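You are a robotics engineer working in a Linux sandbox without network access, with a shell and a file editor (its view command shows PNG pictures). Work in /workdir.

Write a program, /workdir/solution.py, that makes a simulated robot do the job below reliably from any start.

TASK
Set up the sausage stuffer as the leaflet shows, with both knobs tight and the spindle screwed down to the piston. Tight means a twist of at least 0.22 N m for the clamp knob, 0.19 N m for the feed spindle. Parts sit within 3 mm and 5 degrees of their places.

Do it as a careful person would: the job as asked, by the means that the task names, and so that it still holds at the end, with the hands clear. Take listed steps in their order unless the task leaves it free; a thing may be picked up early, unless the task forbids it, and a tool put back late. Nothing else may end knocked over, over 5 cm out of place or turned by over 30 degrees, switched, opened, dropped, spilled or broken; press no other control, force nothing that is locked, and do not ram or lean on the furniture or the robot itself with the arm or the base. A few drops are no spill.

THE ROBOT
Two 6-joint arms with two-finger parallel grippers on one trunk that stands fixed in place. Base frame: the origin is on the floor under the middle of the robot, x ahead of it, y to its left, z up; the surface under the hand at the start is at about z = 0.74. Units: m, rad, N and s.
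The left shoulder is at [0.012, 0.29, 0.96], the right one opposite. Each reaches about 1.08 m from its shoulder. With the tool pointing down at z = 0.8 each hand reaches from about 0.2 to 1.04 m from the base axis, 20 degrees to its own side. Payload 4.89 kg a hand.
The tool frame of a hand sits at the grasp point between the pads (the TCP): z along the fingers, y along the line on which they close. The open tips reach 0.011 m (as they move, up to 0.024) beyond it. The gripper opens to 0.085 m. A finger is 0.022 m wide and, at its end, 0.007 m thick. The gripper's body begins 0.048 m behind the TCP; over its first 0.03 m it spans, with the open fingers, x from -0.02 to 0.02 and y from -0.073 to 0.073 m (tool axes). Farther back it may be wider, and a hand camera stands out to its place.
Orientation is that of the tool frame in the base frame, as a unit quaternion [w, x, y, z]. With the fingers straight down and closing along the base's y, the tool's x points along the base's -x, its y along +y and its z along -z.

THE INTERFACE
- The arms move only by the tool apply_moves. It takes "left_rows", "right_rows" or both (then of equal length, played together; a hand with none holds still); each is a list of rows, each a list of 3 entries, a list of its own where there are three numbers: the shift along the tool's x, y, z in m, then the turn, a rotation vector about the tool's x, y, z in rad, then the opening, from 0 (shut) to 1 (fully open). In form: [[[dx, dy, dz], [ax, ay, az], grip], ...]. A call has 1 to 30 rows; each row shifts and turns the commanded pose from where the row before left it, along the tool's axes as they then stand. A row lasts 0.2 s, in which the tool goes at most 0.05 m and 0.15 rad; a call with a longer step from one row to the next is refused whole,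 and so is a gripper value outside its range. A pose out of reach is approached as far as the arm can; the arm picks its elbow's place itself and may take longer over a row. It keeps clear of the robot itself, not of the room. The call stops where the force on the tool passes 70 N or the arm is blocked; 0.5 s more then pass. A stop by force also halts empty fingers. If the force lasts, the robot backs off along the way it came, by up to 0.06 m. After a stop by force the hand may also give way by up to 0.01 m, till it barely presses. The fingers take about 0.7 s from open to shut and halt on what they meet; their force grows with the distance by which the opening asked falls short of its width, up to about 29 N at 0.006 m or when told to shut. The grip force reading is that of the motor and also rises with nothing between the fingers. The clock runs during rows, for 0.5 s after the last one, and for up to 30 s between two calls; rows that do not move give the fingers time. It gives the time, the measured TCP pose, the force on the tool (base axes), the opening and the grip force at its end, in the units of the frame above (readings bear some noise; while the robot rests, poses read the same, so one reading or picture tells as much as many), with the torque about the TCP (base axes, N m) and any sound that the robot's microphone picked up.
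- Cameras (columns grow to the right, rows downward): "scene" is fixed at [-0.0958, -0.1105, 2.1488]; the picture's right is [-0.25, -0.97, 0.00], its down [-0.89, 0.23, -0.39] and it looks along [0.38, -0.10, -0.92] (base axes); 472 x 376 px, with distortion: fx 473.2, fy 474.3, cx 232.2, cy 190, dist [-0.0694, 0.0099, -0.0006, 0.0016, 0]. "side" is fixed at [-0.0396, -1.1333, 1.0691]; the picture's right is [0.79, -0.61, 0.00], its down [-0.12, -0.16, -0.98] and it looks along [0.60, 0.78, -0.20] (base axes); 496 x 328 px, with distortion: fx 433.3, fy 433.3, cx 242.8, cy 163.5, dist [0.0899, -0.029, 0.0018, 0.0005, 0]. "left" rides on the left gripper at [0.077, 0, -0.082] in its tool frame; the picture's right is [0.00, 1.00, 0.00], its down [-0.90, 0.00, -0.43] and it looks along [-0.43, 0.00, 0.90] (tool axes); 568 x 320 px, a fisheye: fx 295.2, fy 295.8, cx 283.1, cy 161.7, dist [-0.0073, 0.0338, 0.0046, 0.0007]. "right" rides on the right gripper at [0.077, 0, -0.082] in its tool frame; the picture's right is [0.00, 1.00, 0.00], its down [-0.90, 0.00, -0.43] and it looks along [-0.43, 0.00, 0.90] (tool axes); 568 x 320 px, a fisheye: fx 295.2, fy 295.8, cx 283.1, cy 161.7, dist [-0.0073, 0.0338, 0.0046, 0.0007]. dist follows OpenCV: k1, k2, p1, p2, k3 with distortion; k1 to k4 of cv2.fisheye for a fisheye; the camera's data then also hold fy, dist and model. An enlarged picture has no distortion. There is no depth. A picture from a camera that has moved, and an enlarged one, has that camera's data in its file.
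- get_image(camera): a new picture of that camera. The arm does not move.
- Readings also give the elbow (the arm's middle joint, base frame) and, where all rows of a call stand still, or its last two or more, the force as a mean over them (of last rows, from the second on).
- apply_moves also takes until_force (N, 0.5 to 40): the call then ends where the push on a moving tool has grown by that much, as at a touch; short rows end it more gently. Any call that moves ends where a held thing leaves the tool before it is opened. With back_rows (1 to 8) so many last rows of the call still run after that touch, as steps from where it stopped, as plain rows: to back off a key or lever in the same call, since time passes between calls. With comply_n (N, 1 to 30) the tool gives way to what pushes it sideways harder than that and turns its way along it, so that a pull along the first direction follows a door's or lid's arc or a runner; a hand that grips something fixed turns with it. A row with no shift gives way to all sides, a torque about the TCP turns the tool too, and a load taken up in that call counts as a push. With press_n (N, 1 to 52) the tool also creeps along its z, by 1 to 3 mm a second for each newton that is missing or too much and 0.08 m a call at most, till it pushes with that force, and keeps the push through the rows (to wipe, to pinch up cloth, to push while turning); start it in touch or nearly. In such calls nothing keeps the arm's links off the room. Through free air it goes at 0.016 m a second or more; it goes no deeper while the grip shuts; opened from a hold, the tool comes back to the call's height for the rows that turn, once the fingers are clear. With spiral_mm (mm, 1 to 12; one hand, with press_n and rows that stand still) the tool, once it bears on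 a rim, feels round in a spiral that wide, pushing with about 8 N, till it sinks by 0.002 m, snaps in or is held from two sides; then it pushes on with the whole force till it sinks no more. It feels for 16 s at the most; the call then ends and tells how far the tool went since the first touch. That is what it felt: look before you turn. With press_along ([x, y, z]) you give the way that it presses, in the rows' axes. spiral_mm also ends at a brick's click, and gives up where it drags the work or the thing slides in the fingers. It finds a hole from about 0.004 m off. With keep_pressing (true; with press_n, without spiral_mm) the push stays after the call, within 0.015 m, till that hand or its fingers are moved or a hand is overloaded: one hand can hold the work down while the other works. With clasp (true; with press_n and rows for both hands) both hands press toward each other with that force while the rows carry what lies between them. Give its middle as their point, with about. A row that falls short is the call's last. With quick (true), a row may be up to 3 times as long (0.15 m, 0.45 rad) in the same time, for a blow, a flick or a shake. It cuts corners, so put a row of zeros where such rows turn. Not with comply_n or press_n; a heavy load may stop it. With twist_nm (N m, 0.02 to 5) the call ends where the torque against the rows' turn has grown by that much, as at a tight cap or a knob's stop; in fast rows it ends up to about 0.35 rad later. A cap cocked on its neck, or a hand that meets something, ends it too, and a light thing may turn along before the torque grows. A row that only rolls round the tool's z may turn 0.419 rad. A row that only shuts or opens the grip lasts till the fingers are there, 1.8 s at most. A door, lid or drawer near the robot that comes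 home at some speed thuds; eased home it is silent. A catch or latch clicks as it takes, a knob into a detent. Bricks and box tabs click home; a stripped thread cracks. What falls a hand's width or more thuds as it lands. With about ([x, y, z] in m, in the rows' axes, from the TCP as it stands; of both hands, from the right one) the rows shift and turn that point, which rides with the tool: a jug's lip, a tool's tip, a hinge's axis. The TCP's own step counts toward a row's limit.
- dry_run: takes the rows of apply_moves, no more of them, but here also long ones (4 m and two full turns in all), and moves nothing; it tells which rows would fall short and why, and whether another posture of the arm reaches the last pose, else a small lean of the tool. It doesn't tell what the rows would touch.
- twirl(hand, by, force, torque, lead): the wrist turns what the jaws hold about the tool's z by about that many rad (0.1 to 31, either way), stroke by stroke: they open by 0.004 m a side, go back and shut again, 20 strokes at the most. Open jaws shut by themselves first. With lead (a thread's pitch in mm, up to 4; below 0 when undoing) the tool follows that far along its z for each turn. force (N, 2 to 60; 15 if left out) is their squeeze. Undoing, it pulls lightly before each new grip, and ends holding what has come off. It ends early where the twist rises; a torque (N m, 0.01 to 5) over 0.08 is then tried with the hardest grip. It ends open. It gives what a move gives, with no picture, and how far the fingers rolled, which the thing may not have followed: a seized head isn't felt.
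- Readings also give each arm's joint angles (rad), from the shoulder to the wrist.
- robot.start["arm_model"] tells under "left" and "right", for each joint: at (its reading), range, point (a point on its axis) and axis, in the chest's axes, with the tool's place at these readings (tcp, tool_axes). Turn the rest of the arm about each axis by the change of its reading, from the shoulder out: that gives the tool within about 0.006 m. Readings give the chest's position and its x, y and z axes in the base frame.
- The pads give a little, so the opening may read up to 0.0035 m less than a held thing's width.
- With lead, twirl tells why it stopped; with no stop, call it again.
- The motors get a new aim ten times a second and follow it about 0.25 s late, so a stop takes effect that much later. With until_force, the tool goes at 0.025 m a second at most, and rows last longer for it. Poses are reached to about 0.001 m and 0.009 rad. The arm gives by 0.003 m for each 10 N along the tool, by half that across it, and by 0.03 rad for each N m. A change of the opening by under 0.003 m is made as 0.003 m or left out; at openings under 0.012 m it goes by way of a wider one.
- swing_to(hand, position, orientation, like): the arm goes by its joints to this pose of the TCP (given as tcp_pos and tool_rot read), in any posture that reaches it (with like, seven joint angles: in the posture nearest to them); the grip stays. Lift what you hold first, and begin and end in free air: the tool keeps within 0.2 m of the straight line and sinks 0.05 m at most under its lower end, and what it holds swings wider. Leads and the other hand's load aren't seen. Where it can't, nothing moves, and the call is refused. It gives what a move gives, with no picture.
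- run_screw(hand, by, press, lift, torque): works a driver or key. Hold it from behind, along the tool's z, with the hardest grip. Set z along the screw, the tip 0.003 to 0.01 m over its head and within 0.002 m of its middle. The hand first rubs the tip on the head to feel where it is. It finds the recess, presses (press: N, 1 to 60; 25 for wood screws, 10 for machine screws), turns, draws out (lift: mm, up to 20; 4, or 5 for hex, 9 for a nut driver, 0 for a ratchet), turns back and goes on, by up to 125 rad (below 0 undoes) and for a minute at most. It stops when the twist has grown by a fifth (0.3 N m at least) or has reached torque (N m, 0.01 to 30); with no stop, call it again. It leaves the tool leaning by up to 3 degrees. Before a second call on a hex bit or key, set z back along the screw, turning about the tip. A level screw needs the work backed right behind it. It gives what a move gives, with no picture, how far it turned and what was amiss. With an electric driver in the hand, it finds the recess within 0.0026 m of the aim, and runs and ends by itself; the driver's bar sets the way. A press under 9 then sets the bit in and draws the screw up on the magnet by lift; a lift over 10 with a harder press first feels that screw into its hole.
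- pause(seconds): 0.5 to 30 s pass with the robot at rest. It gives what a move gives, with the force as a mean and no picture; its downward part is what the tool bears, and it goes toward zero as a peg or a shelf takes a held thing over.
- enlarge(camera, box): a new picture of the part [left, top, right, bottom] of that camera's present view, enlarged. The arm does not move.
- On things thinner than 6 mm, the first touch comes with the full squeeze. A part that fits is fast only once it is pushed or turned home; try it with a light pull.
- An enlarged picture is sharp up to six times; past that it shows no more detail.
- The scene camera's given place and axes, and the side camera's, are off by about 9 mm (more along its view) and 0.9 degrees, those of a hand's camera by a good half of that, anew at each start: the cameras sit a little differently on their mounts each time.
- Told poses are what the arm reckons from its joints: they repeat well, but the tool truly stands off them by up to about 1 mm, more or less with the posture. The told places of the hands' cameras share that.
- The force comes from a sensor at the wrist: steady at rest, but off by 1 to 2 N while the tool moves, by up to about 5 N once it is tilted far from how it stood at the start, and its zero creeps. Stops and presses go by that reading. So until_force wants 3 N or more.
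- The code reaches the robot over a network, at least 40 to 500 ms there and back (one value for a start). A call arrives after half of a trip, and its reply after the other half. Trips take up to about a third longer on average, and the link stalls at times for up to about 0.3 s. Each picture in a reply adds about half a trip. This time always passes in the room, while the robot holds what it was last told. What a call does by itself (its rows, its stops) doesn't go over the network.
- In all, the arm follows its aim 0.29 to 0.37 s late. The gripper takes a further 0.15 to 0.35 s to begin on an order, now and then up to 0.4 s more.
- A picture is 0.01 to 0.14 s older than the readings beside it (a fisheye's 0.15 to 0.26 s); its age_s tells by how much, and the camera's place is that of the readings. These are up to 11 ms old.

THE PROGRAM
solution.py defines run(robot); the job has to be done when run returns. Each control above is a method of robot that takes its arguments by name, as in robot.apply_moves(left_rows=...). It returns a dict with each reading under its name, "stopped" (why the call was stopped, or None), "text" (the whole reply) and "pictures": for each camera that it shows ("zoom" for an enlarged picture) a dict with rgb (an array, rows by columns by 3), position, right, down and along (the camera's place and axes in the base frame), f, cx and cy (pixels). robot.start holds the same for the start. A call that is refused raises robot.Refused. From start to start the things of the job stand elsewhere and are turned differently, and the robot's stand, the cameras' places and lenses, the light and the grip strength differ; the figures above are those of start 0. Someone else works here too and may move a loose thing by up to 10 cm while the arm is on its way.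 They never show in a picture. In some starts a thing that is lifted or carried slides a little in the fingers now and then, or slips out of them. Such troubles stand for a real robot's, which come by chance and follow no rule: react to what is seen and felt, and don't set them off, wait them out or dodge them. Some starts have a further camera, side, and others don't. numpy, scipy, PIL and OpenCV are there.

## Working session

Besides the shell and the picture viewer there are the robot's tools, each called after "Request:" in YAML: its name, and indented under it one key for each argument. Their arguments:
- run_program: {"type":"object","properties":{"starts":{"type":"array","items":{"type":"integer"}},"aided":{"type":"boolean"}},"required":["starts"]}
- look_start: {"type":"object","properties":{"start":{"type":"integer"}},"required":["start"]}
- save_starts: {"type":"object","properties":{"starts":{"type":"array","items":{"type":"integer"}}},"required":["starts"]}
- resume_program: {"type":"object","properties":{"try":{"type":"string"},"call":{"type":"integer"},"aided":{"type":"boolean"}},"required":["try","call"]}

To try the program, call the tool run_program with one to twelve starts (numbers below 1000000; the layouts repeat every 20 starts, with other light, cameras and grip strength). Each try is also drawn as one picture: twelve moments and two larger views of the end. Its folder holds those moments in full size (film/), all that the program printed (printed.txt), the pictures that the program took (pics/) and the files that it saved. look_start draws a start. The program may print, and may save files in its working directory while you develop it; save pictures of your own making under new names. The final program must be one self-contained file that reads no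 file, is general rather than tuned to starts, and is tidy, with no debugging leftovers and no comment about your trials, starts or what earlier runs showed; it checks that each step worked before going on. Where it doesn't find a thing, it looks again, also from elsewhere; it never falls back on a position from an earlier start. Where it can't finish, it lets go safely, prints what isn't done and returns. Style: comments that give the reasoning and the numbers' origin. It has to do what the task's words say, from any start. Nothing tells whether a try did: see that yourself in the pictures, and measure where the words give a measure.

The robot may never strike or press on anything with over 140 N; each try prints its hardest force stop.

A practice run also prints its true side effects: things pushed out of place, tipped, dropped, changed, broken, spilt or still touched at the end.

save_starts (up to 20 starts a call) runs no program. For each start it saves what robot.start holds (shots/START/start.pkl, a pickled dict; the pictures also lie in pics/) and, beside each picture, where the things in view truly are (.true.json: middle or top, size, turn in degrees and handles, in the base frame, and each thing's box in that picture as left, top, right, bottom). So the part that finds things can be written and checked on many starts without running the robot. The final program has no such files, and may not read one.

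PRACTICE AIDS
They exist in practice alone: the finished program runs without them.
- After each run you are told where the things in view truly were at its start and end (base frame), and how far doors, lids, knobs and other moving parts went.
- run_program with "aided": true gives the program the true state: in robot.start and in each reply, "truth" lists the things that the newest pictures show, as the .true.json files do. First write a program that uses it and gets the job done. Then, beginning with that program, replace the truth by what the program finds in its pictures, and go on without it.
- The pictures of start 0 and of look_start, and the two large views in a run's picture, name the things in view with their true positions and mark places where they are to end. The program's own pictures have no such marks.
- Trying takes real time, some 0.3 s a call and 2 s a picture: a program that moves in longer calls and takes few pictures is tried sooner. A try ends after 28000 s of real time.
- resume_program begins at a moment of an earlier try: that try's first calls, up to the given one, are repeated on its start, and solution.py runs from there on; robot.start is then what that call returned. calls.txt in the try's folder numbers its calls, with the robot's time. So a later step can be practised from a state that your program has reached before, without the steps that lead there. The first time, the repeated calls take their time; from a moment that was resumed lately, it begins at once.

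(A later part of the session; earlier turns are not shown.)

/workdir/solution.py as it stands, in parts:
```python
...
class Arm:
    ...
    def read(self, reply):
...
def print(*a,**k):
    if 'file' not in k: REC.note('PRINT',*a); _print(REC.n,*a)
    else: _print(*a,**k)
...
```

View /tmp/a.png

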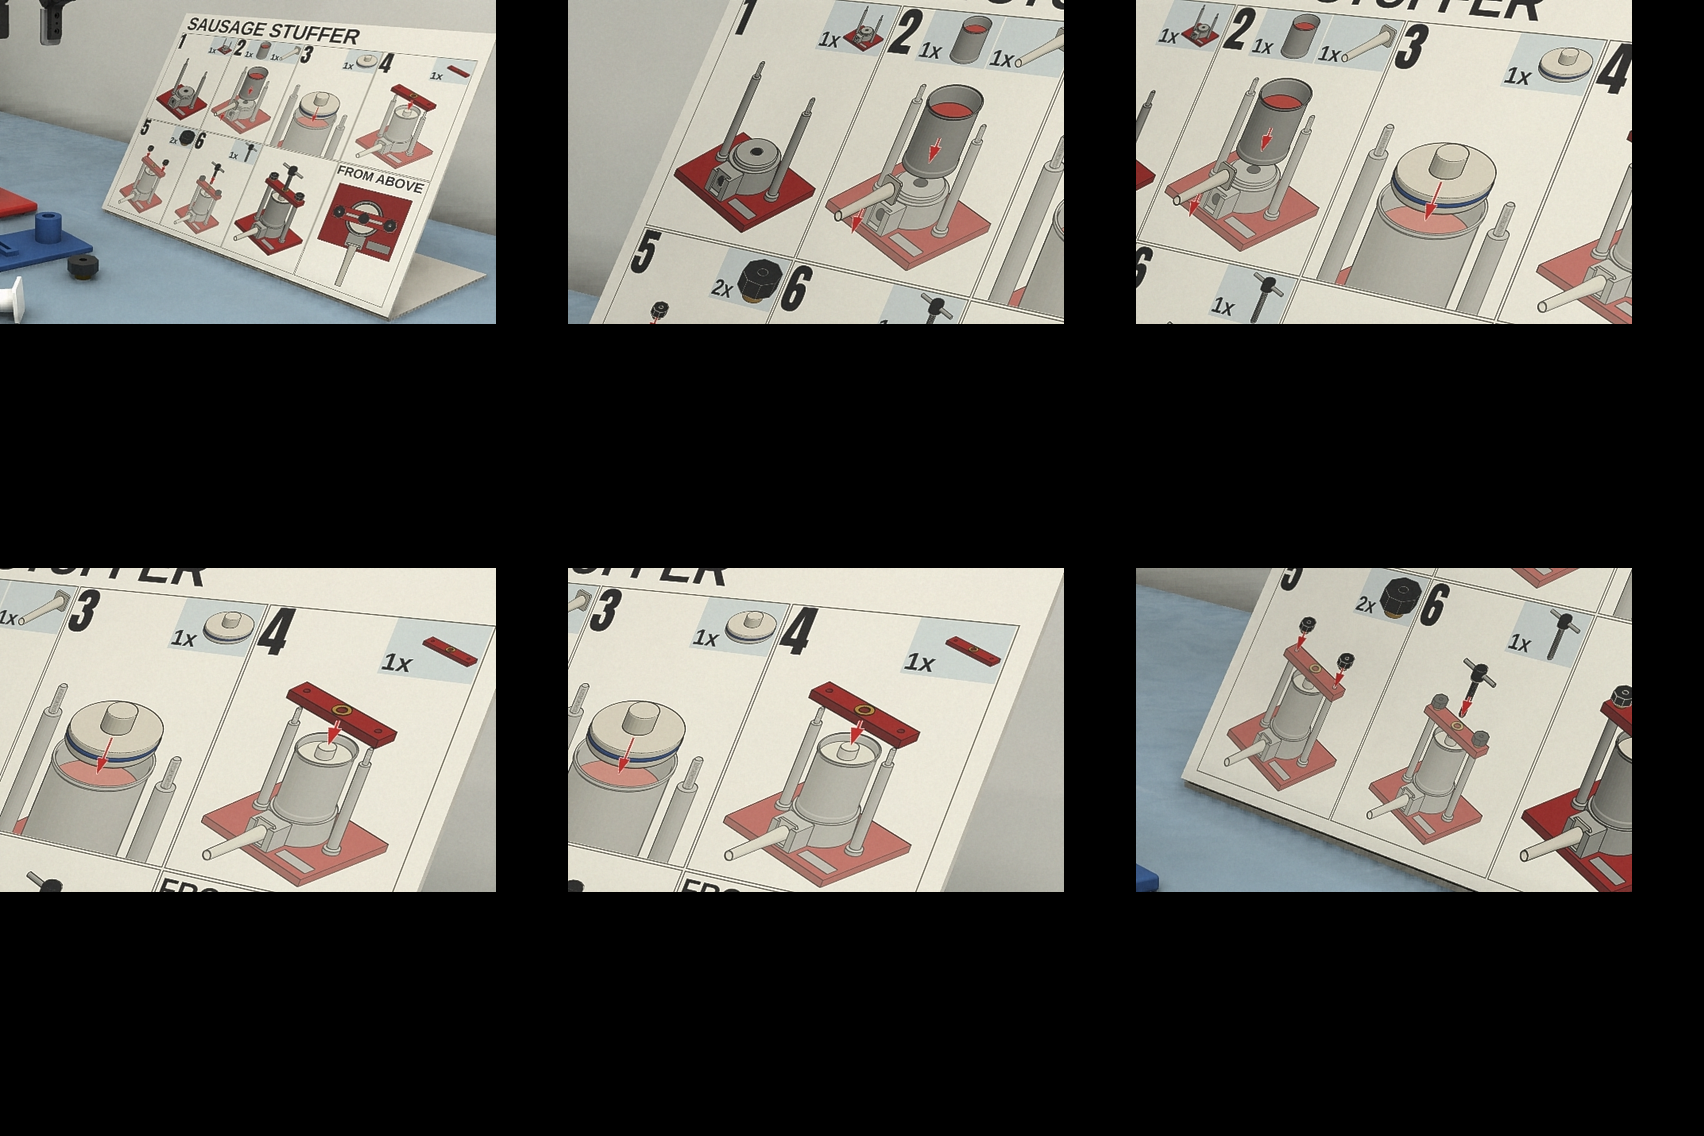

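View /tmp/b.png

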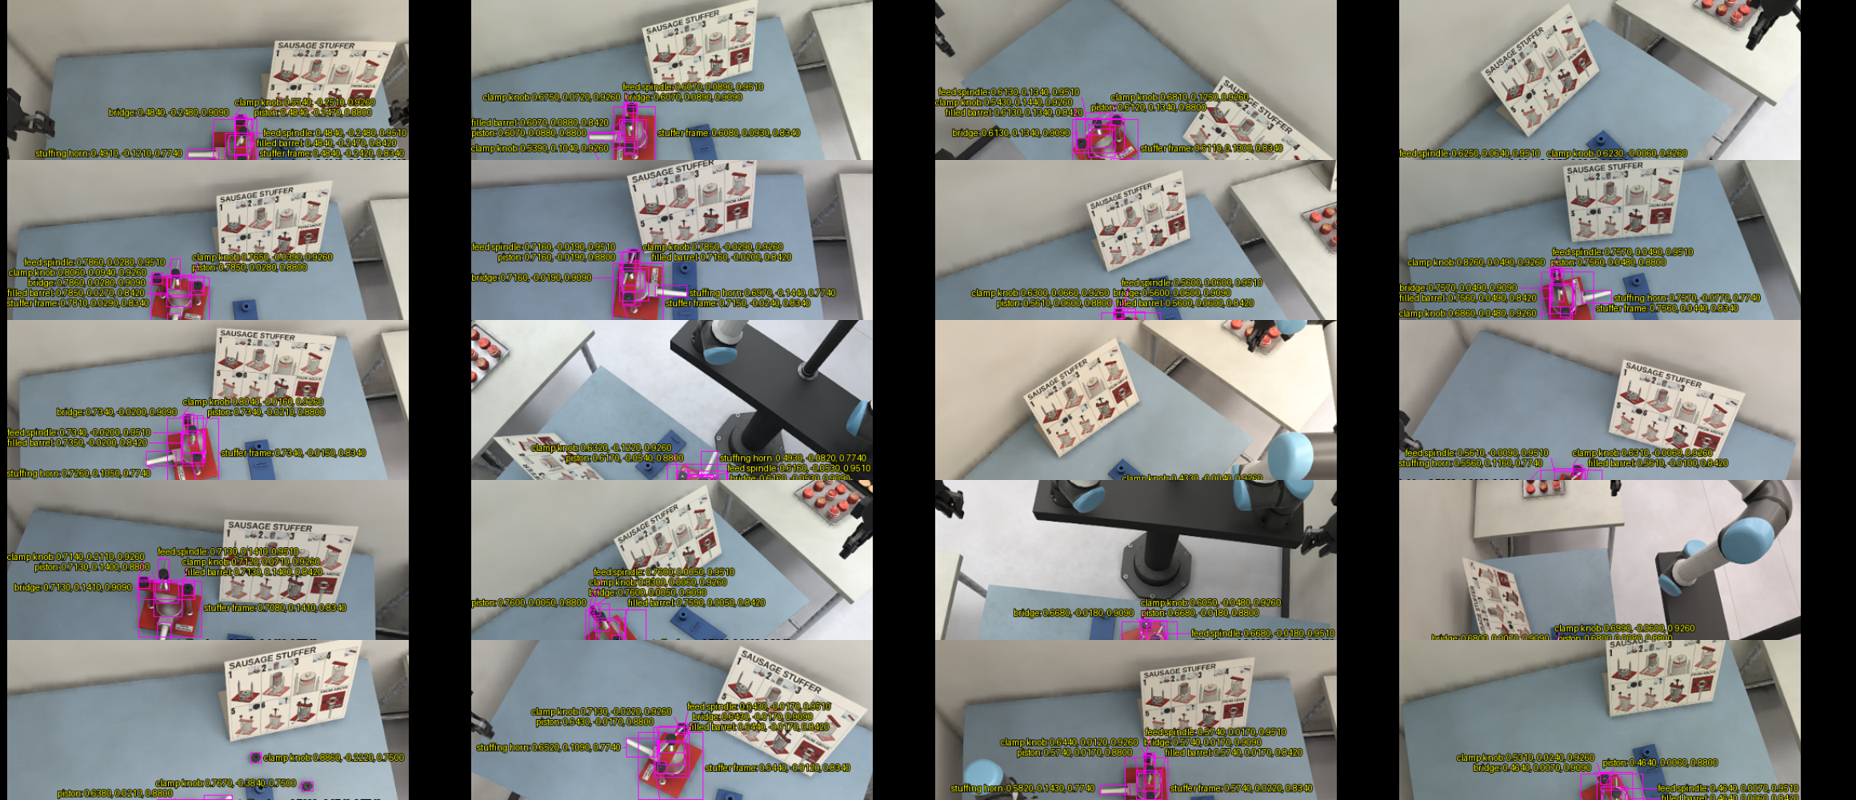

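```bash
cd /workdir && cat b.sh && ./b.sh && wc -l solution.py && grep -n "REC\|_pk\|open(" solution.py; python -c "import ast;ast.parse(open('solution.py').read());print('ok')"; python -m pyflakes solution.py 2>&1 | head; head -80 solution.py
```

```text
#!/bin/bash
# build: b.sh [dev main]
cd /workdir
if [ -z "$1" ]; then cat src/*.py > solution.py; else cat src/*.py dev/rec.py "$@" > solution.py; fi
python3 -m py_compile solution.py && wc -l solution.py
1949 solution.py
1949 solution.py
ok
python3.13: No module named pyflakes
"""Sets up the sausage stuffer in the leaflet's order: frame, horn and barrel, piston, bridge, knobs, spindle.

The fits leave about 1 mm of play, far less than the cameras' told places are good to. So each hand camera is first
calibrated on the frame, and everything is then measured by fitting the parts' outlines in its enlarged pictures: a
part on the table, the same part in the fingers, and the frame just before the part goes in. The last millimetres
go by feel, and the screws are tightened by the wrist's torque reading. A step that fails its check is tried again
from fresh pictures.

Lengths are in m and angles in rad, except in the shapes and grasps, which are in mm and degrees.
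"""

import functools
import itertools
import math
from collections import namedtuple

import cv2
import numpy as np
from scipy.spatial import ConvexHull
from scipy.spatial.transform import Rotation

MM = 1e-3
DEG = math.pi / 180
EX, EY, EZ = np.eye(3)


class Failed(Exception):
    """A try at a step went wrong; the text says how."""


# ----------------------------------------------------------------------------
# Poses (4x4 matrices)
# ----------------------------------------------------------------------------

def unit(v):
    v = np.asarray(v, float)
    return v / np.maximum(np.linalg.norm(v, axis=-1, keepdims=True), 1e-12)


def pose(position=(0, 0, 0), axes=None):
    T = np.eye(4)
    T[:3, 3] = position
    if axes is not None:
        T[:3, :3] = axes
    return T


def shift(x=0.0, y=0.0, z=0.0):
    return pose((x, y, z))


def turn(vector):
    return pose(axes=cv2.Rodrigues(np.asarray(vector, float))[0])


def rotvec(T):
    return Rotation.from_matrix(T[:3, :3]).as_rotvec()


def inv(T):
    return pose(-T[:3, :3].T @ T[:3, 3], T[:3, :3].T)


def apply(T, points):
    return np.asarray(points, float) @ T[:3, :3].T + T[:3, 3]


def moved(T, vector):
    """T shifted along the base's axes."""
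    return pose(vector) @ T


def upright(position, yaw=0.0):
    return pose(position) @ turn(EZ * yaw)


def yaw_of(T):
    return math.atan2(T[1, 0], T[0, 0])
```

Request:
run_program:
  starts: [140,141,142,143,144,145,146,147,148,149,150,151]

```text
start 140: the program ran to its end; ended at 967 s after 427 calls; force stops 0; side effects: none; picture: runs/043_start140/film.png
truly, at the start (base frame, m): stuffer frame middle [0.484, -0.242, 0.834], turned 177.0 degrees; stuffing horn middle [0.328, -0.534, 0.753], turned -136.0 degrees; filled barrel middle [0.449, -0.044, 0.79], turned -145.0 degrees; piston middle [0.674, -0.023, 0.756], turned 47.0 degrees; bridge middle [0.417, 0.116, 0.747], turned 37.0 degrees; clamp knob middle [0.48, -0.534, 0.75], turned 2.0 degrees; clamp knob middle [0.318, -0.238, 0.75], turned -114.0 degrees; feed spindle middle [0.35, -0.424, 0.766], turned -168.0 degrees; drying board middle [0.436, -0.427, 0.759], turned -97.0 degrees; leaflet middle [0.74, -0.588, 0.873], turned -92.0 degrees
truly, at the end (base frame, m): stuffer frame middle [0.484, -0.242, 0.834], turned 177.0 degrees; stuffing horn middle [0.491, -0.121, 0.774], turned 177.0 degrees; filled barrel middle [0.484, -0.247, 0.842], turned 90.0 degrees; piston middle [0.484, -0.247, 0.88], turned 24.0 degrees; bridge middle [0.484, -0.247, 0.909], turned -3.0 degrees; clamp knob middle [0.554, -0.251, 0.926], turned 165.0 degrees; clamp knob middle [0.414, -0.243, 0.926], turned 26.0 degrees; feed spindle middle [0.484, -0.247, 0.951], turned -36.0 degrees

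start 141: the program ran to its end; ended at 936 s after 426 calls; force stops 0; side effects: none; picture: runs/043_start141/film.png
truly, at the start (base frame, m): stuffer frame middle [0.608, 0.093, 0.834], turned 167.0 degrees; stuffing horn middle [0.409, -0.116, 0.757], turned 38.0 degrees; filled barrel middle [0.407, 0.009, 0.79], turned -92.0 degrees; piston middle [0.543, 0.388, 0.756], turned -89.0 degrees; bridge middle [0.393, 0.251, 0.747], turned -112.0 degrees; clamp knob middle [0.666, -0.345, 0.75], turned 65.0 degrees; clamp knob middle [0.636, -0.069, 0.75], turned 67.0 degrees; feed spindle middle [0.388, -0.388, 0.752], turned 63.0 degrees; drying board middle [0.5, -0.17, 0.759], turned -90.0 degrees; leaflet middle [0.877, -0.233, 0.873], turned -85.0 degrees
truly, at the end (base frame, m): stuffer frame middle [0.608, 0.093, 0.834], turned 167.0 degrees; stuffing horn middle [0.636, 0.211, 0.774], turned 167.0 degrees; filled barrel middle [0.607, 0.088, 0.842], turned -85.0 degrees; piston middle [0.607, 0.089, 0.88], turned -123.0 degrees; bridge middle [0.607, 0.089, 0.909], turned 167.0 degrees; clamp knob middle [0.539, 0.105, 0.926], turned -120.0 degrees; clamp knob middle [0.675, 0.073, 0.926], turned -119.0 degrees; feed spindle middle [0.607, 0.089, 0.951], turned -1.0 degrees

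start 142: the program ran to its end; ended at 1119 s after 423 calls; force stops 0; side effects: none; picture: runs/043_start142/film.png
truly, at the start (base frame, m): stuffer frame middle [0.611, 0.13, 0.834], turned -8.0 degrees; stuffing horn middle [0.448, -0.008, 0.753], turned -86.0 degrees; filled barrel middle [0.791, 0.251, 0.79], turned -71.0 degrees; piston middle [0.724, 0.482, 0.756], turned 35.0 degrees; bridge middle [0.583, 0.359, 0.747], turned 115.0 degrees; clamp knob middle [0.615, -0.02, 0.75], turned 70.0 degrees; clamp knob middle [0.643, -0.249, 0.75], turned -114.0 degrees; feed spindle middle [0.71, -0.095, 0.755], turned 24.0 degrees; drying board middle [0.6, -0.12, 0.759], turned -90.0 degrees; leaflet middle [0.978, -0.241, 0.873], turned -86.0 degrees
truly, at the end (base frame, m): stuffer frame middle [0.611, 0.13, 0.834], turned -8.0 degrees; stuffing horn middle [0.595, 0.01, 0.774], turned -8.0 degrees; filled barrel middle [0.612, 0.135, 0.842], turned -78.0 degrees; piston middle [0.612, 0.135, 0.88], turned 6.0 degrees; bridge middle [0.612, 0.135, 0.909], turned 172.0 degrees; clamp knob middle [0.681, 0.125, 0.926], turned -50.0 degrees; clamp knob middle [0.543, 0.144, 0.926], turned 65.0 degrees; feed spindle middle [0.612, 0.135, 0.951], turned -1.0 degrees

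start 143: the program ran to its end; ended at 989 s after 453 calls; force stops 0; side effects: none; picture: runs/043_start143/film.png
truly, at the start (base frame, m): stuffer frame middle [0.619, 0.063, 0.834], turned -91.0 degrees; stuffing horn middle [0.595, -0.279, 0.762], turned -115.0 degrees; filled barrel middle [0.454, -0.06, 0.79], turned 44.0 degrees; piston middle [0.456, 0.079, 0.756], turned 144.0 degrees; bridge middle [0.75, 0.007, 0.747], turned -93.0 degrees; clamp knob middle [0.412, -0.305, 0.75], turned 9.0 degrees; clamp knob middle [0.757, -0.252, 0.75], turned 68.0 degrees; feed spindle middle [0.61, -0.09, 0.752], turned -121.0 degrees; drying board middle [0.598, -0.269, 0.759], turned -97.0 degrees
truly, at the end (base frame, m): stuffer frame middle [0.619, 0.064, 0.834], turned -91.0 degrees; stuffing horn middle [0.499, 0.066, 0.774], turned -91.0 degrees; filled barrel middle [0.624, 0.063, 0.842], turned 52.0 degrees; piston middle [0.625, 0.063, 0.88], turned 132.0 degrees; bridge middle [0.625, 0.064, 0.909], turned -91.0 degrees; clamp knob middle [0.623, -0.007, 0.926], turned -175.0 degrees; clamp knob middle [0.626, 0.133, 0.926], turned -130.0 degrees; feed spindle middle [0.625, 0.064, 0.951], turned -22.0 degrees

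start 144: the program ran to its end; ended at 995 s after 453 calls; force stops 0; side effects: none; picture: runs/043_start144/film.png
truly, at the start (base frame, m): stuffer frame middle [0.806, 0.016, 0.834], turned -107.0 degrees; stuffing horn middle [0.617, -0.302, 0.753], turned -88.0 degrees; filled barrel middle [0.565, 0.124, 0.79], turned -165.0 degrees; piston middle [0.87, 0.279, 0.756], turned 158.0 degrees; bridge middle [0.642, 0.29, 0.747], turned -97.0 degrees; clamp knob middle [0.714, -0.353, 0.75], turned -68.0 degrees; clamp knob middle [0.486, -0.256, 0.75], turned -177.0 degrees; feed spindle middle [0.558, -0.026, 0.752], turned 163.0 degrees; drying board middle [0.65, -0.22, 0.759], turned -90.0 degrees
truly, at the end (base frame, m): stuffer frame middle [0.785, 0.029, 0.834], turned -108.0 degrees; stuffing horn middle [0.669, 0.066, 0.774], turned -108.0 degrees; filled barrel middle [0.789, 0.028, 0.842], turned -131.0 degrees; piston middle [0.79, 0.028, 0.88], turned 111.0 degrees; bridge middle [0.79, 0.028, 0.909], turned 73.0 degrees; clamp knob middle [0.768, -0.039, 0.926], turned 79.0 degrees; clamp knob middle [0.811, 0.095, 0.926], turned 10.0 degrees; feed spindle middle [0.79, 0.028, 0.951], turned -18.0 degrees

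start 145: the program ran to its end; ended at 1090 s after 434 calls; force stops 0; side effects: none; picture: runs/043_start145/film.png
truly, at the start (base frame, m): stuffer frame middle [0.72, -0.008, 0.834], turned -6.0 degrees; stuffing horn middle [0.742, -0.166, 0.763], turned -79.0 degrees; filled barrel middle [0.779, 0.181, 0.79], turned -91.0 degrees; piston middle [0.655, 0.28, 0.756], turned 55.0 degrees; bridge middle [0.543, 0.031, 0.747], turned -91.0 degrees; clamp knob middle [0.487, -0.285, 0.75], turned -62.0 degrees; clamp knob middle [0.512, -0.114, 0.75], turned 40.0 degrees; feed spindle middle [0.663, -0.356, 0.752], turned 62.0 degrees; drying board middle [0.712, -0.196, 0.759], turned -92.0 degrees
truly, at the end (base frame, m): stuffer frame middle [0.72, -0.008, 0.834], turned -6.0 degrees; stuffing horn middle [0.708, -0.129, 0.774], turned -6.0 degrees; filled barrel middle [0.72, -0.003, 0.842], turned -116.0 degrees; piston middle [0.72, -0.003, 0.88], turned 30.0 degrees; bridge middle [0.72, -0.003, 0.909], turned -6.0 degrees; clamp knob middle [0.65, 0.004, 0.926], turned 88.0 degrees; clamp knob middle [0.79, -0.01, 0.926], turned 179.0 degrees; feed spindle middle [0.72, -0.003, 0.951], turned -15.0 degrees

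start 146: the program ran to its end; ended at 873 s after 423 calls; force stops 0; side effects: none; picture: runs/043_start146/film.png
truly, at the start (base frame, m): stuffer frame middle [0.561, 0.054, 0.834], turned 5.0 degrees; stuffing horn middle [0.652, -0.138, 0.761], turned 50.0 degrees; filled barrel middle [0.759, 0.135, 0.79], turned 73.0 degrees; piston middle [0.571, 0.237, 0.756], turned 106.0 degrees; bridge middle [0.546, 0.405, 0.747], turned -32.0 degrees; clamp knob middle [0.541, -0.196, 0.75], turned -106.0 degrees; clamp knob middle [0.519, -0.128, 0.75], turned -16.0 degrees; feed spindle middle [0.771, -0.081, 0.755], turned -156.0 degrees; drying board middle [0.699, -0.154, 0.759], turned -99.0 degrees
truly, at the end (base frame, m): stuffer frame middle [0.561, 0.054, 0.834], turned 5.0 degrees; stuffing horn middle [0.571, -0.066, 0.774], turned 5.0 degrees; filled barrel middle [0.56, 0.059, 0.842], turned 58.0 degrees; piston middle [0.56, 0.059, 0.88], turned 92.0 degrees; bridge middle [0.56, 0.059, 0.909], turned 5.0 degrees; clamp knob middle [0.63, 0.065, 0.926], turned 55.0 degrees; clamp knob middle [0.49, 0.053, 0.926], turned 148.0 degrees; feed spindle middle [0.56, 0.059, 0.951], turned -3.0 degrees

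start 147: the program ran to its end; ended at 1139 s after 445 calls; force stops 0; side effects: none; picture: runs/043_start147/film.png
truly, at the start (base frame, m): stuffer frame middle [0.782, 0.029, 0.834], turned 3.0 degrees; stuffing horn middle [0.669, -0.443, 0.753], turned 153.0 degrees; filled barrel middle [0.574, -0.09, 0.79], turned 65.0 degrees; piston middle [0.771, 0.273, 0.756], turned -74.0 degrees; bridge middle [0.596, 0.282, 0.747], turned 28.0 degrees; clamp knob middle [0.765, -0.493, 0.75], turned -38.0 degrees; clamp knob middle [0.878, -0.208, 0.75], turned -162.0 degrees; feed spindle middle [0.752, -0.178, 0.752], turned -78.0 degrees; drying board middle [0.7, -0.245, 0.759], turned -90.0 degrees
truly, at the end (base frame, m): stuffer frame middle [0.758, 0.043, 0.834], turned 1.0 degrees; stuffing horn middle [0.76, -0.078, 0.774], turned 1.0 degrees; filled barrel middle [0.758, 0.048, 0.842], turned 85.0 degrees; piston middle [0.759, 0.048, 0.88], turned -93.0 degrees; bridge middle [0.759, 0.048, 0.909], turned 1.0 degrees; clamp knob middle [0.828, 0.049, 0.926], turned 97.0 degrees; clamp knob middle [0.688, 0.047, 0.926], turned 5.0 degrees; feed spindle middle [0.759, 0.048, 0.951], turned -7.0 degrees

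start 148: the program ran to its end; ended at 1115 s after 432 calls; force stops 0; side effects: none; picture: runs/043_start148/film.png
truly, at the start (base frame, m): stuffer frame middle [0.734, -0.016, 0.834], turned -176.0 degrees; stuffing horn middle [0.655, -0.432, 0.753], turned 141.0 degrees; filled barrel middle [0.735, 0.183, 0.79], turned -23.0 degrees; piston middle [0.84, 0.362, 0.756], turned 66.0 degrees; bridge middle [0.518, 0.01, 0.747], turned -16.0 degrees; clamp knob middle [0.51, -0.132, 0.75], turned 3.0 degrees; clamp knob middle [0.803, -0.196, 0.75], turned 129.0 degrees; feed spindle middle [0.515, -0.392, 0.752], turned 93.0 degrees; drying board middle [0.65, -0.27, 0.759], turned -90.0 degrees
truly, at the end (base frame, m): stuffer frame middle [0.734, -0.016, 0.834], turned -176.0 degrees; stuffing horn middle [0.726, 0.105, 0.774], turned -176.0 degrees; filled barrel middle [0.734, -0.021, 0.842], turned -140.0 degrees; piston middle [0.734, -0.021, 0.88], turned 50.0 degrees; bridge middle [0.734, -0.021, 0.909], turned 4.0 degrees; clamp knob middle [0.664, -0.025, 0.926], turned 122.0 degrees; clamp knob middle [0.804, -0.016, 0.926], turned -100.0 degrees; feed spindle middle [0.734, -0.021, 0.951], turned -6.0 degrees

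start 149: the program ran to its end; ended at 144 s after 68 calls; force stops 0; side effects: none; picture: runs/043_start149/film.png
truly, at the start (base frame, m): stuffer frame middle [0.611, -0.055, 0.834], turned -76.0 degrees; stuffing horn middle [0.701, -0.216, 0.755], turned 85.0 degrees; filled barrel middle [0.803, 0.044, 0.79], turned -43.0 degrees; piston middle [0.7, 0.354, 0.756], turned 118.0 degrees; bridge middle [0.601, 0.217, 0.747], turned 89.0 degrees; clamp knob middle [0.731, -0.383, 0.75], turned -40.0 degrees; clamp knob middle [0.673, -0.491, 0.75], turned 92.0 degrees; feed spindle middle [0.855, -0.118, 0.752], turned -124.0 degrees; leaflet middle [0.897, -0.483, 0.873], turned -93.0 degrees; drying board middle [0.58, -0.268, 0.759], turned -94.0 degrees
truly, at the end (base frame, m): stuffer frame middle [0.611, -0.055, 0.834], turned -76.0 degrees; stuffing horn middle [0.494, -0.083, 0.774], turned -76.0 degrees; filled barrel middle [0.803, 0.044, 0.79], turned -43.0 degrees; piston middle [0.7, 0.354, 0.756], turned 118.0 degrees; bridge middle [0.601, 0.217, 0.747], turned 89.0 degrees; clamp knob middle [0.731, -0.383, 0.75], turned -40.0 degrees; clamp knob middle [0.673, -0.491, 0.75], turned 92.0 degrees; feed spindle middle [0.855, -0.118, 0.752], turned -124.0 degrees; drying board middle [0.58, -0.268, 0.759], turned -94.0 degrees
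Try 1: the right hand cannot reach [ 0.505 -0.087  0.82 ].
Try 2: the right hand finds no way to where it has to go.
Try 3: the right hand finds no way to where it has to go.
Try 4: the right hand finds no way to where it has to go.
Try 5: the right hand finds no way to where it has to go.
Try 6: the right hand finds no way to where it has to go.
Try 7: the right hand finds no way to where it has to go.
Try 8: the right hand finds no way to where it has to go.
Try 9: the right hand finds no way to where it has to go.
Try 10: the right hand finds no way to where it has to go.
Giving up, since ten tries have failed. Not done: fitting the horn, fitting the barrel, fitting the piston, fitting the bridge, screwing the first knob tight, screwing the second knob tight, screwing the spindle tight, checking the result.
While withdrawing: the right hand finds no way to where it has to go.

start 150: the program ran to its end; ended at 816 s after 1098 calls; force stops 0; side effects: none; picture: runs/043_start150/film.png
truly, at the start (base frame, m): stuffer frame middle [0.432, 0.066, 0.834], turned -93.0 degrees; stuffing horn middle [0.624, 0.096, 0.753], turned 77.0 degrees; filled barrel middle [0.591, 0.292, 0.79], turned -107.0 degrees; piston middle [0.506, 0.487, 0.756], turned 174.0 degrees; bridge middle [0.425, 0.237, 0.747], turned -9.0 degrees; clamp knob middle [0.553, -0.233, 0.75], turned -122.0 degrees; clamp knob middle [0.348, -0.263, 0.75], turned 52.0 degrees; feed spindle middle [0.641, -0.033, 0.752], turned 80.0 degrees; leaflet middle [0.867, -0.219, 0.873], turned -99.0 degrees; drying board middle [0.5, -0.12, 0.759], turned -90.0 degrees
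truly, at the end (base frame, m): stuffer frame middle [0.432, 0.066, 0.834], turned -93.0 degrees; stuffing horn middle [0.312, 0.073, 0.774], turned -93.0 degrees; filled barrel middle [0.438, 0.066, 0.842], turned -160.0 degrees; piston middle [0.438, 0.066, 0.88], turned 100.0 degrees; bridge middle [0.438, 0.066, 0.909], turned -93.0 degrees; clamp knob middle [0.434, -0.004, 0.926], turned -61.0 degrees; clamp knob middle [0.303, -0.291, 0.75], turned 54.0 degrees; feed spindle middle [0.641, -0.033, 0.752], turned 80.0 degrees
Try 1: the knob slipped out of the right hand.
Try 1: the knob was moved.
Try 2: the left hand finds no way to where it has to go.
Try 3: the left hand finds no way to where it has to go.
Try 4: the left hand finds no way to where it has to go.
Try 5: the left hand finds no way to where it has to go.
Try 6: the left hand finds no way to where it has to go.
Try 7: the left hand finds no way to where it has to go.
Try 8: the left hand finds no way to where it has to go.
Try 9: the left hand finds no way to where it has to go.
Try 10: the left hand finds no way to where it has to go.
Giving up, since ten tries have failed. Not done: screwing the second knob tight, screwing the spindle tight, checking the result.

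start 151: the program ran to its end; ended at 997 s after 476 calls; force stops 0; side effects: none; picture: runs/043_start151/film.png
truly, at the start (base frame, m): stuffer frame middle [0.56, -0.004, 0.834], turned -178.0 degrees; stuffing horn middle [0.779, -0.089, 0.753], turned 89.0 degrees; filled barrel middle [0.787, 0.127, 0.79], turned 25.0 degrees; piston middle [0.714, 0.313, 0.756], turned 107.0 degrees; bridge middle [0.514, 0.185, 0.747], turned 171.0 degrees; clamp knob middle [0.463, -0.359, 0.75], turned 177.0 degrees; clamp knob middle [0.77, -0.309, 0.75], turned -110.0 degrees; feed spindle middle [0.668, -0.473, 0.752], turned 116.0 degrees; drying board middle [0.6, -0.22, 0.759], turned -90.0 degrees; leaflet middle [0.997, -0.215, 0.873], turned -85.0 degrees
truly, at the end (base frame, m): stuffer frame middle [0.56, -0.004, 0.834], turned -178.0 degrees; stuffing horn middle [0.555, 0.117, 0.774], turned -178.0 degrees; filled barrel middle [0.561, -0.009, 0.842], turned 8.0 degrees; piston middle [0.561, -0.009, 0.88], turned 66.0 degrees; bridge middle [0.561, -0.009, 0.909], turned -178.0 degrees; clamp knob middle [0.631, -0.006, 0.926], turned 10.0 degrees; clamp knob middle [0.491, -0.012, 0.926], turned 53.0 degrees; feed spindle middle [0.561, -0.009, 0.951], turned -27.0 degrees
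```

```bash
cd /workdir && ls src && wc -l src/*.py && cat runs/043_start149/calls.txt | cut -c1-170 | tail -30; for s in 140 141 142 143 144 145 146 147 148 151; do echo == $s; cat runs/043_start$s/printed.txt; done
```

```text
a_base.py
b0_solid.py
b1_models.py
b_arm.py
c_cam.py
d_fit.py
e_find.py
f_scene.py
g_job.py
h_pick.py
i_place.py
j_screw.py
k_run.py
   108 src/a_base.py
    69 src/b0_solid.py
    94 src/b1_models.py
   199 src/b_arm.py
    26 src/c_cam.py
   178 src/d_fit.py
   175 src/e_find.py
   233 src/f_scene.py
   190 src/g_job.py
   339 src/h_pick.py
   153 src/i_place.py
   104 src/j_screw.py
    81 src/k_run.py
  1949 total
39 84.7 s enlarge
40 84.8 s dry_run
41 87.2 s apply_moves
42 87.2 s enlarge
43 89.5 s dry_run
44 94.7 s apply_moves
45 94.7 s enlarge
46 95.0 s dry_run
47 99.1 s apply_moves
48 99.2 s enlarge
49 100.0 s dry_run
50 104.5 s apply_moves
51 104.6 s enlarge
52 107.0 s apply_moves
53 110.3 s apply_moves
54 112.0 s apply_moves
55 114.5 s apply_moves
56 114.6 s enlarge
57 115.4 s dry_run
58 122.1 s apply_moves
59 125.6 s apply_moves
60 125.7 s enlarge
61 126.2 s enlarge
62 128.4 s apply_moves
63 130.7 s apply_moves
64 133.1 s apply_moves
65 136.6 s apply_moves
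66 141.6 s apply_moves
67 141.6 s enlarge
68 143.9 s apply_moves
== 140
== 141
== 142
== 143
== 144
== 145
== 146
== 147
== 148
== 151
```

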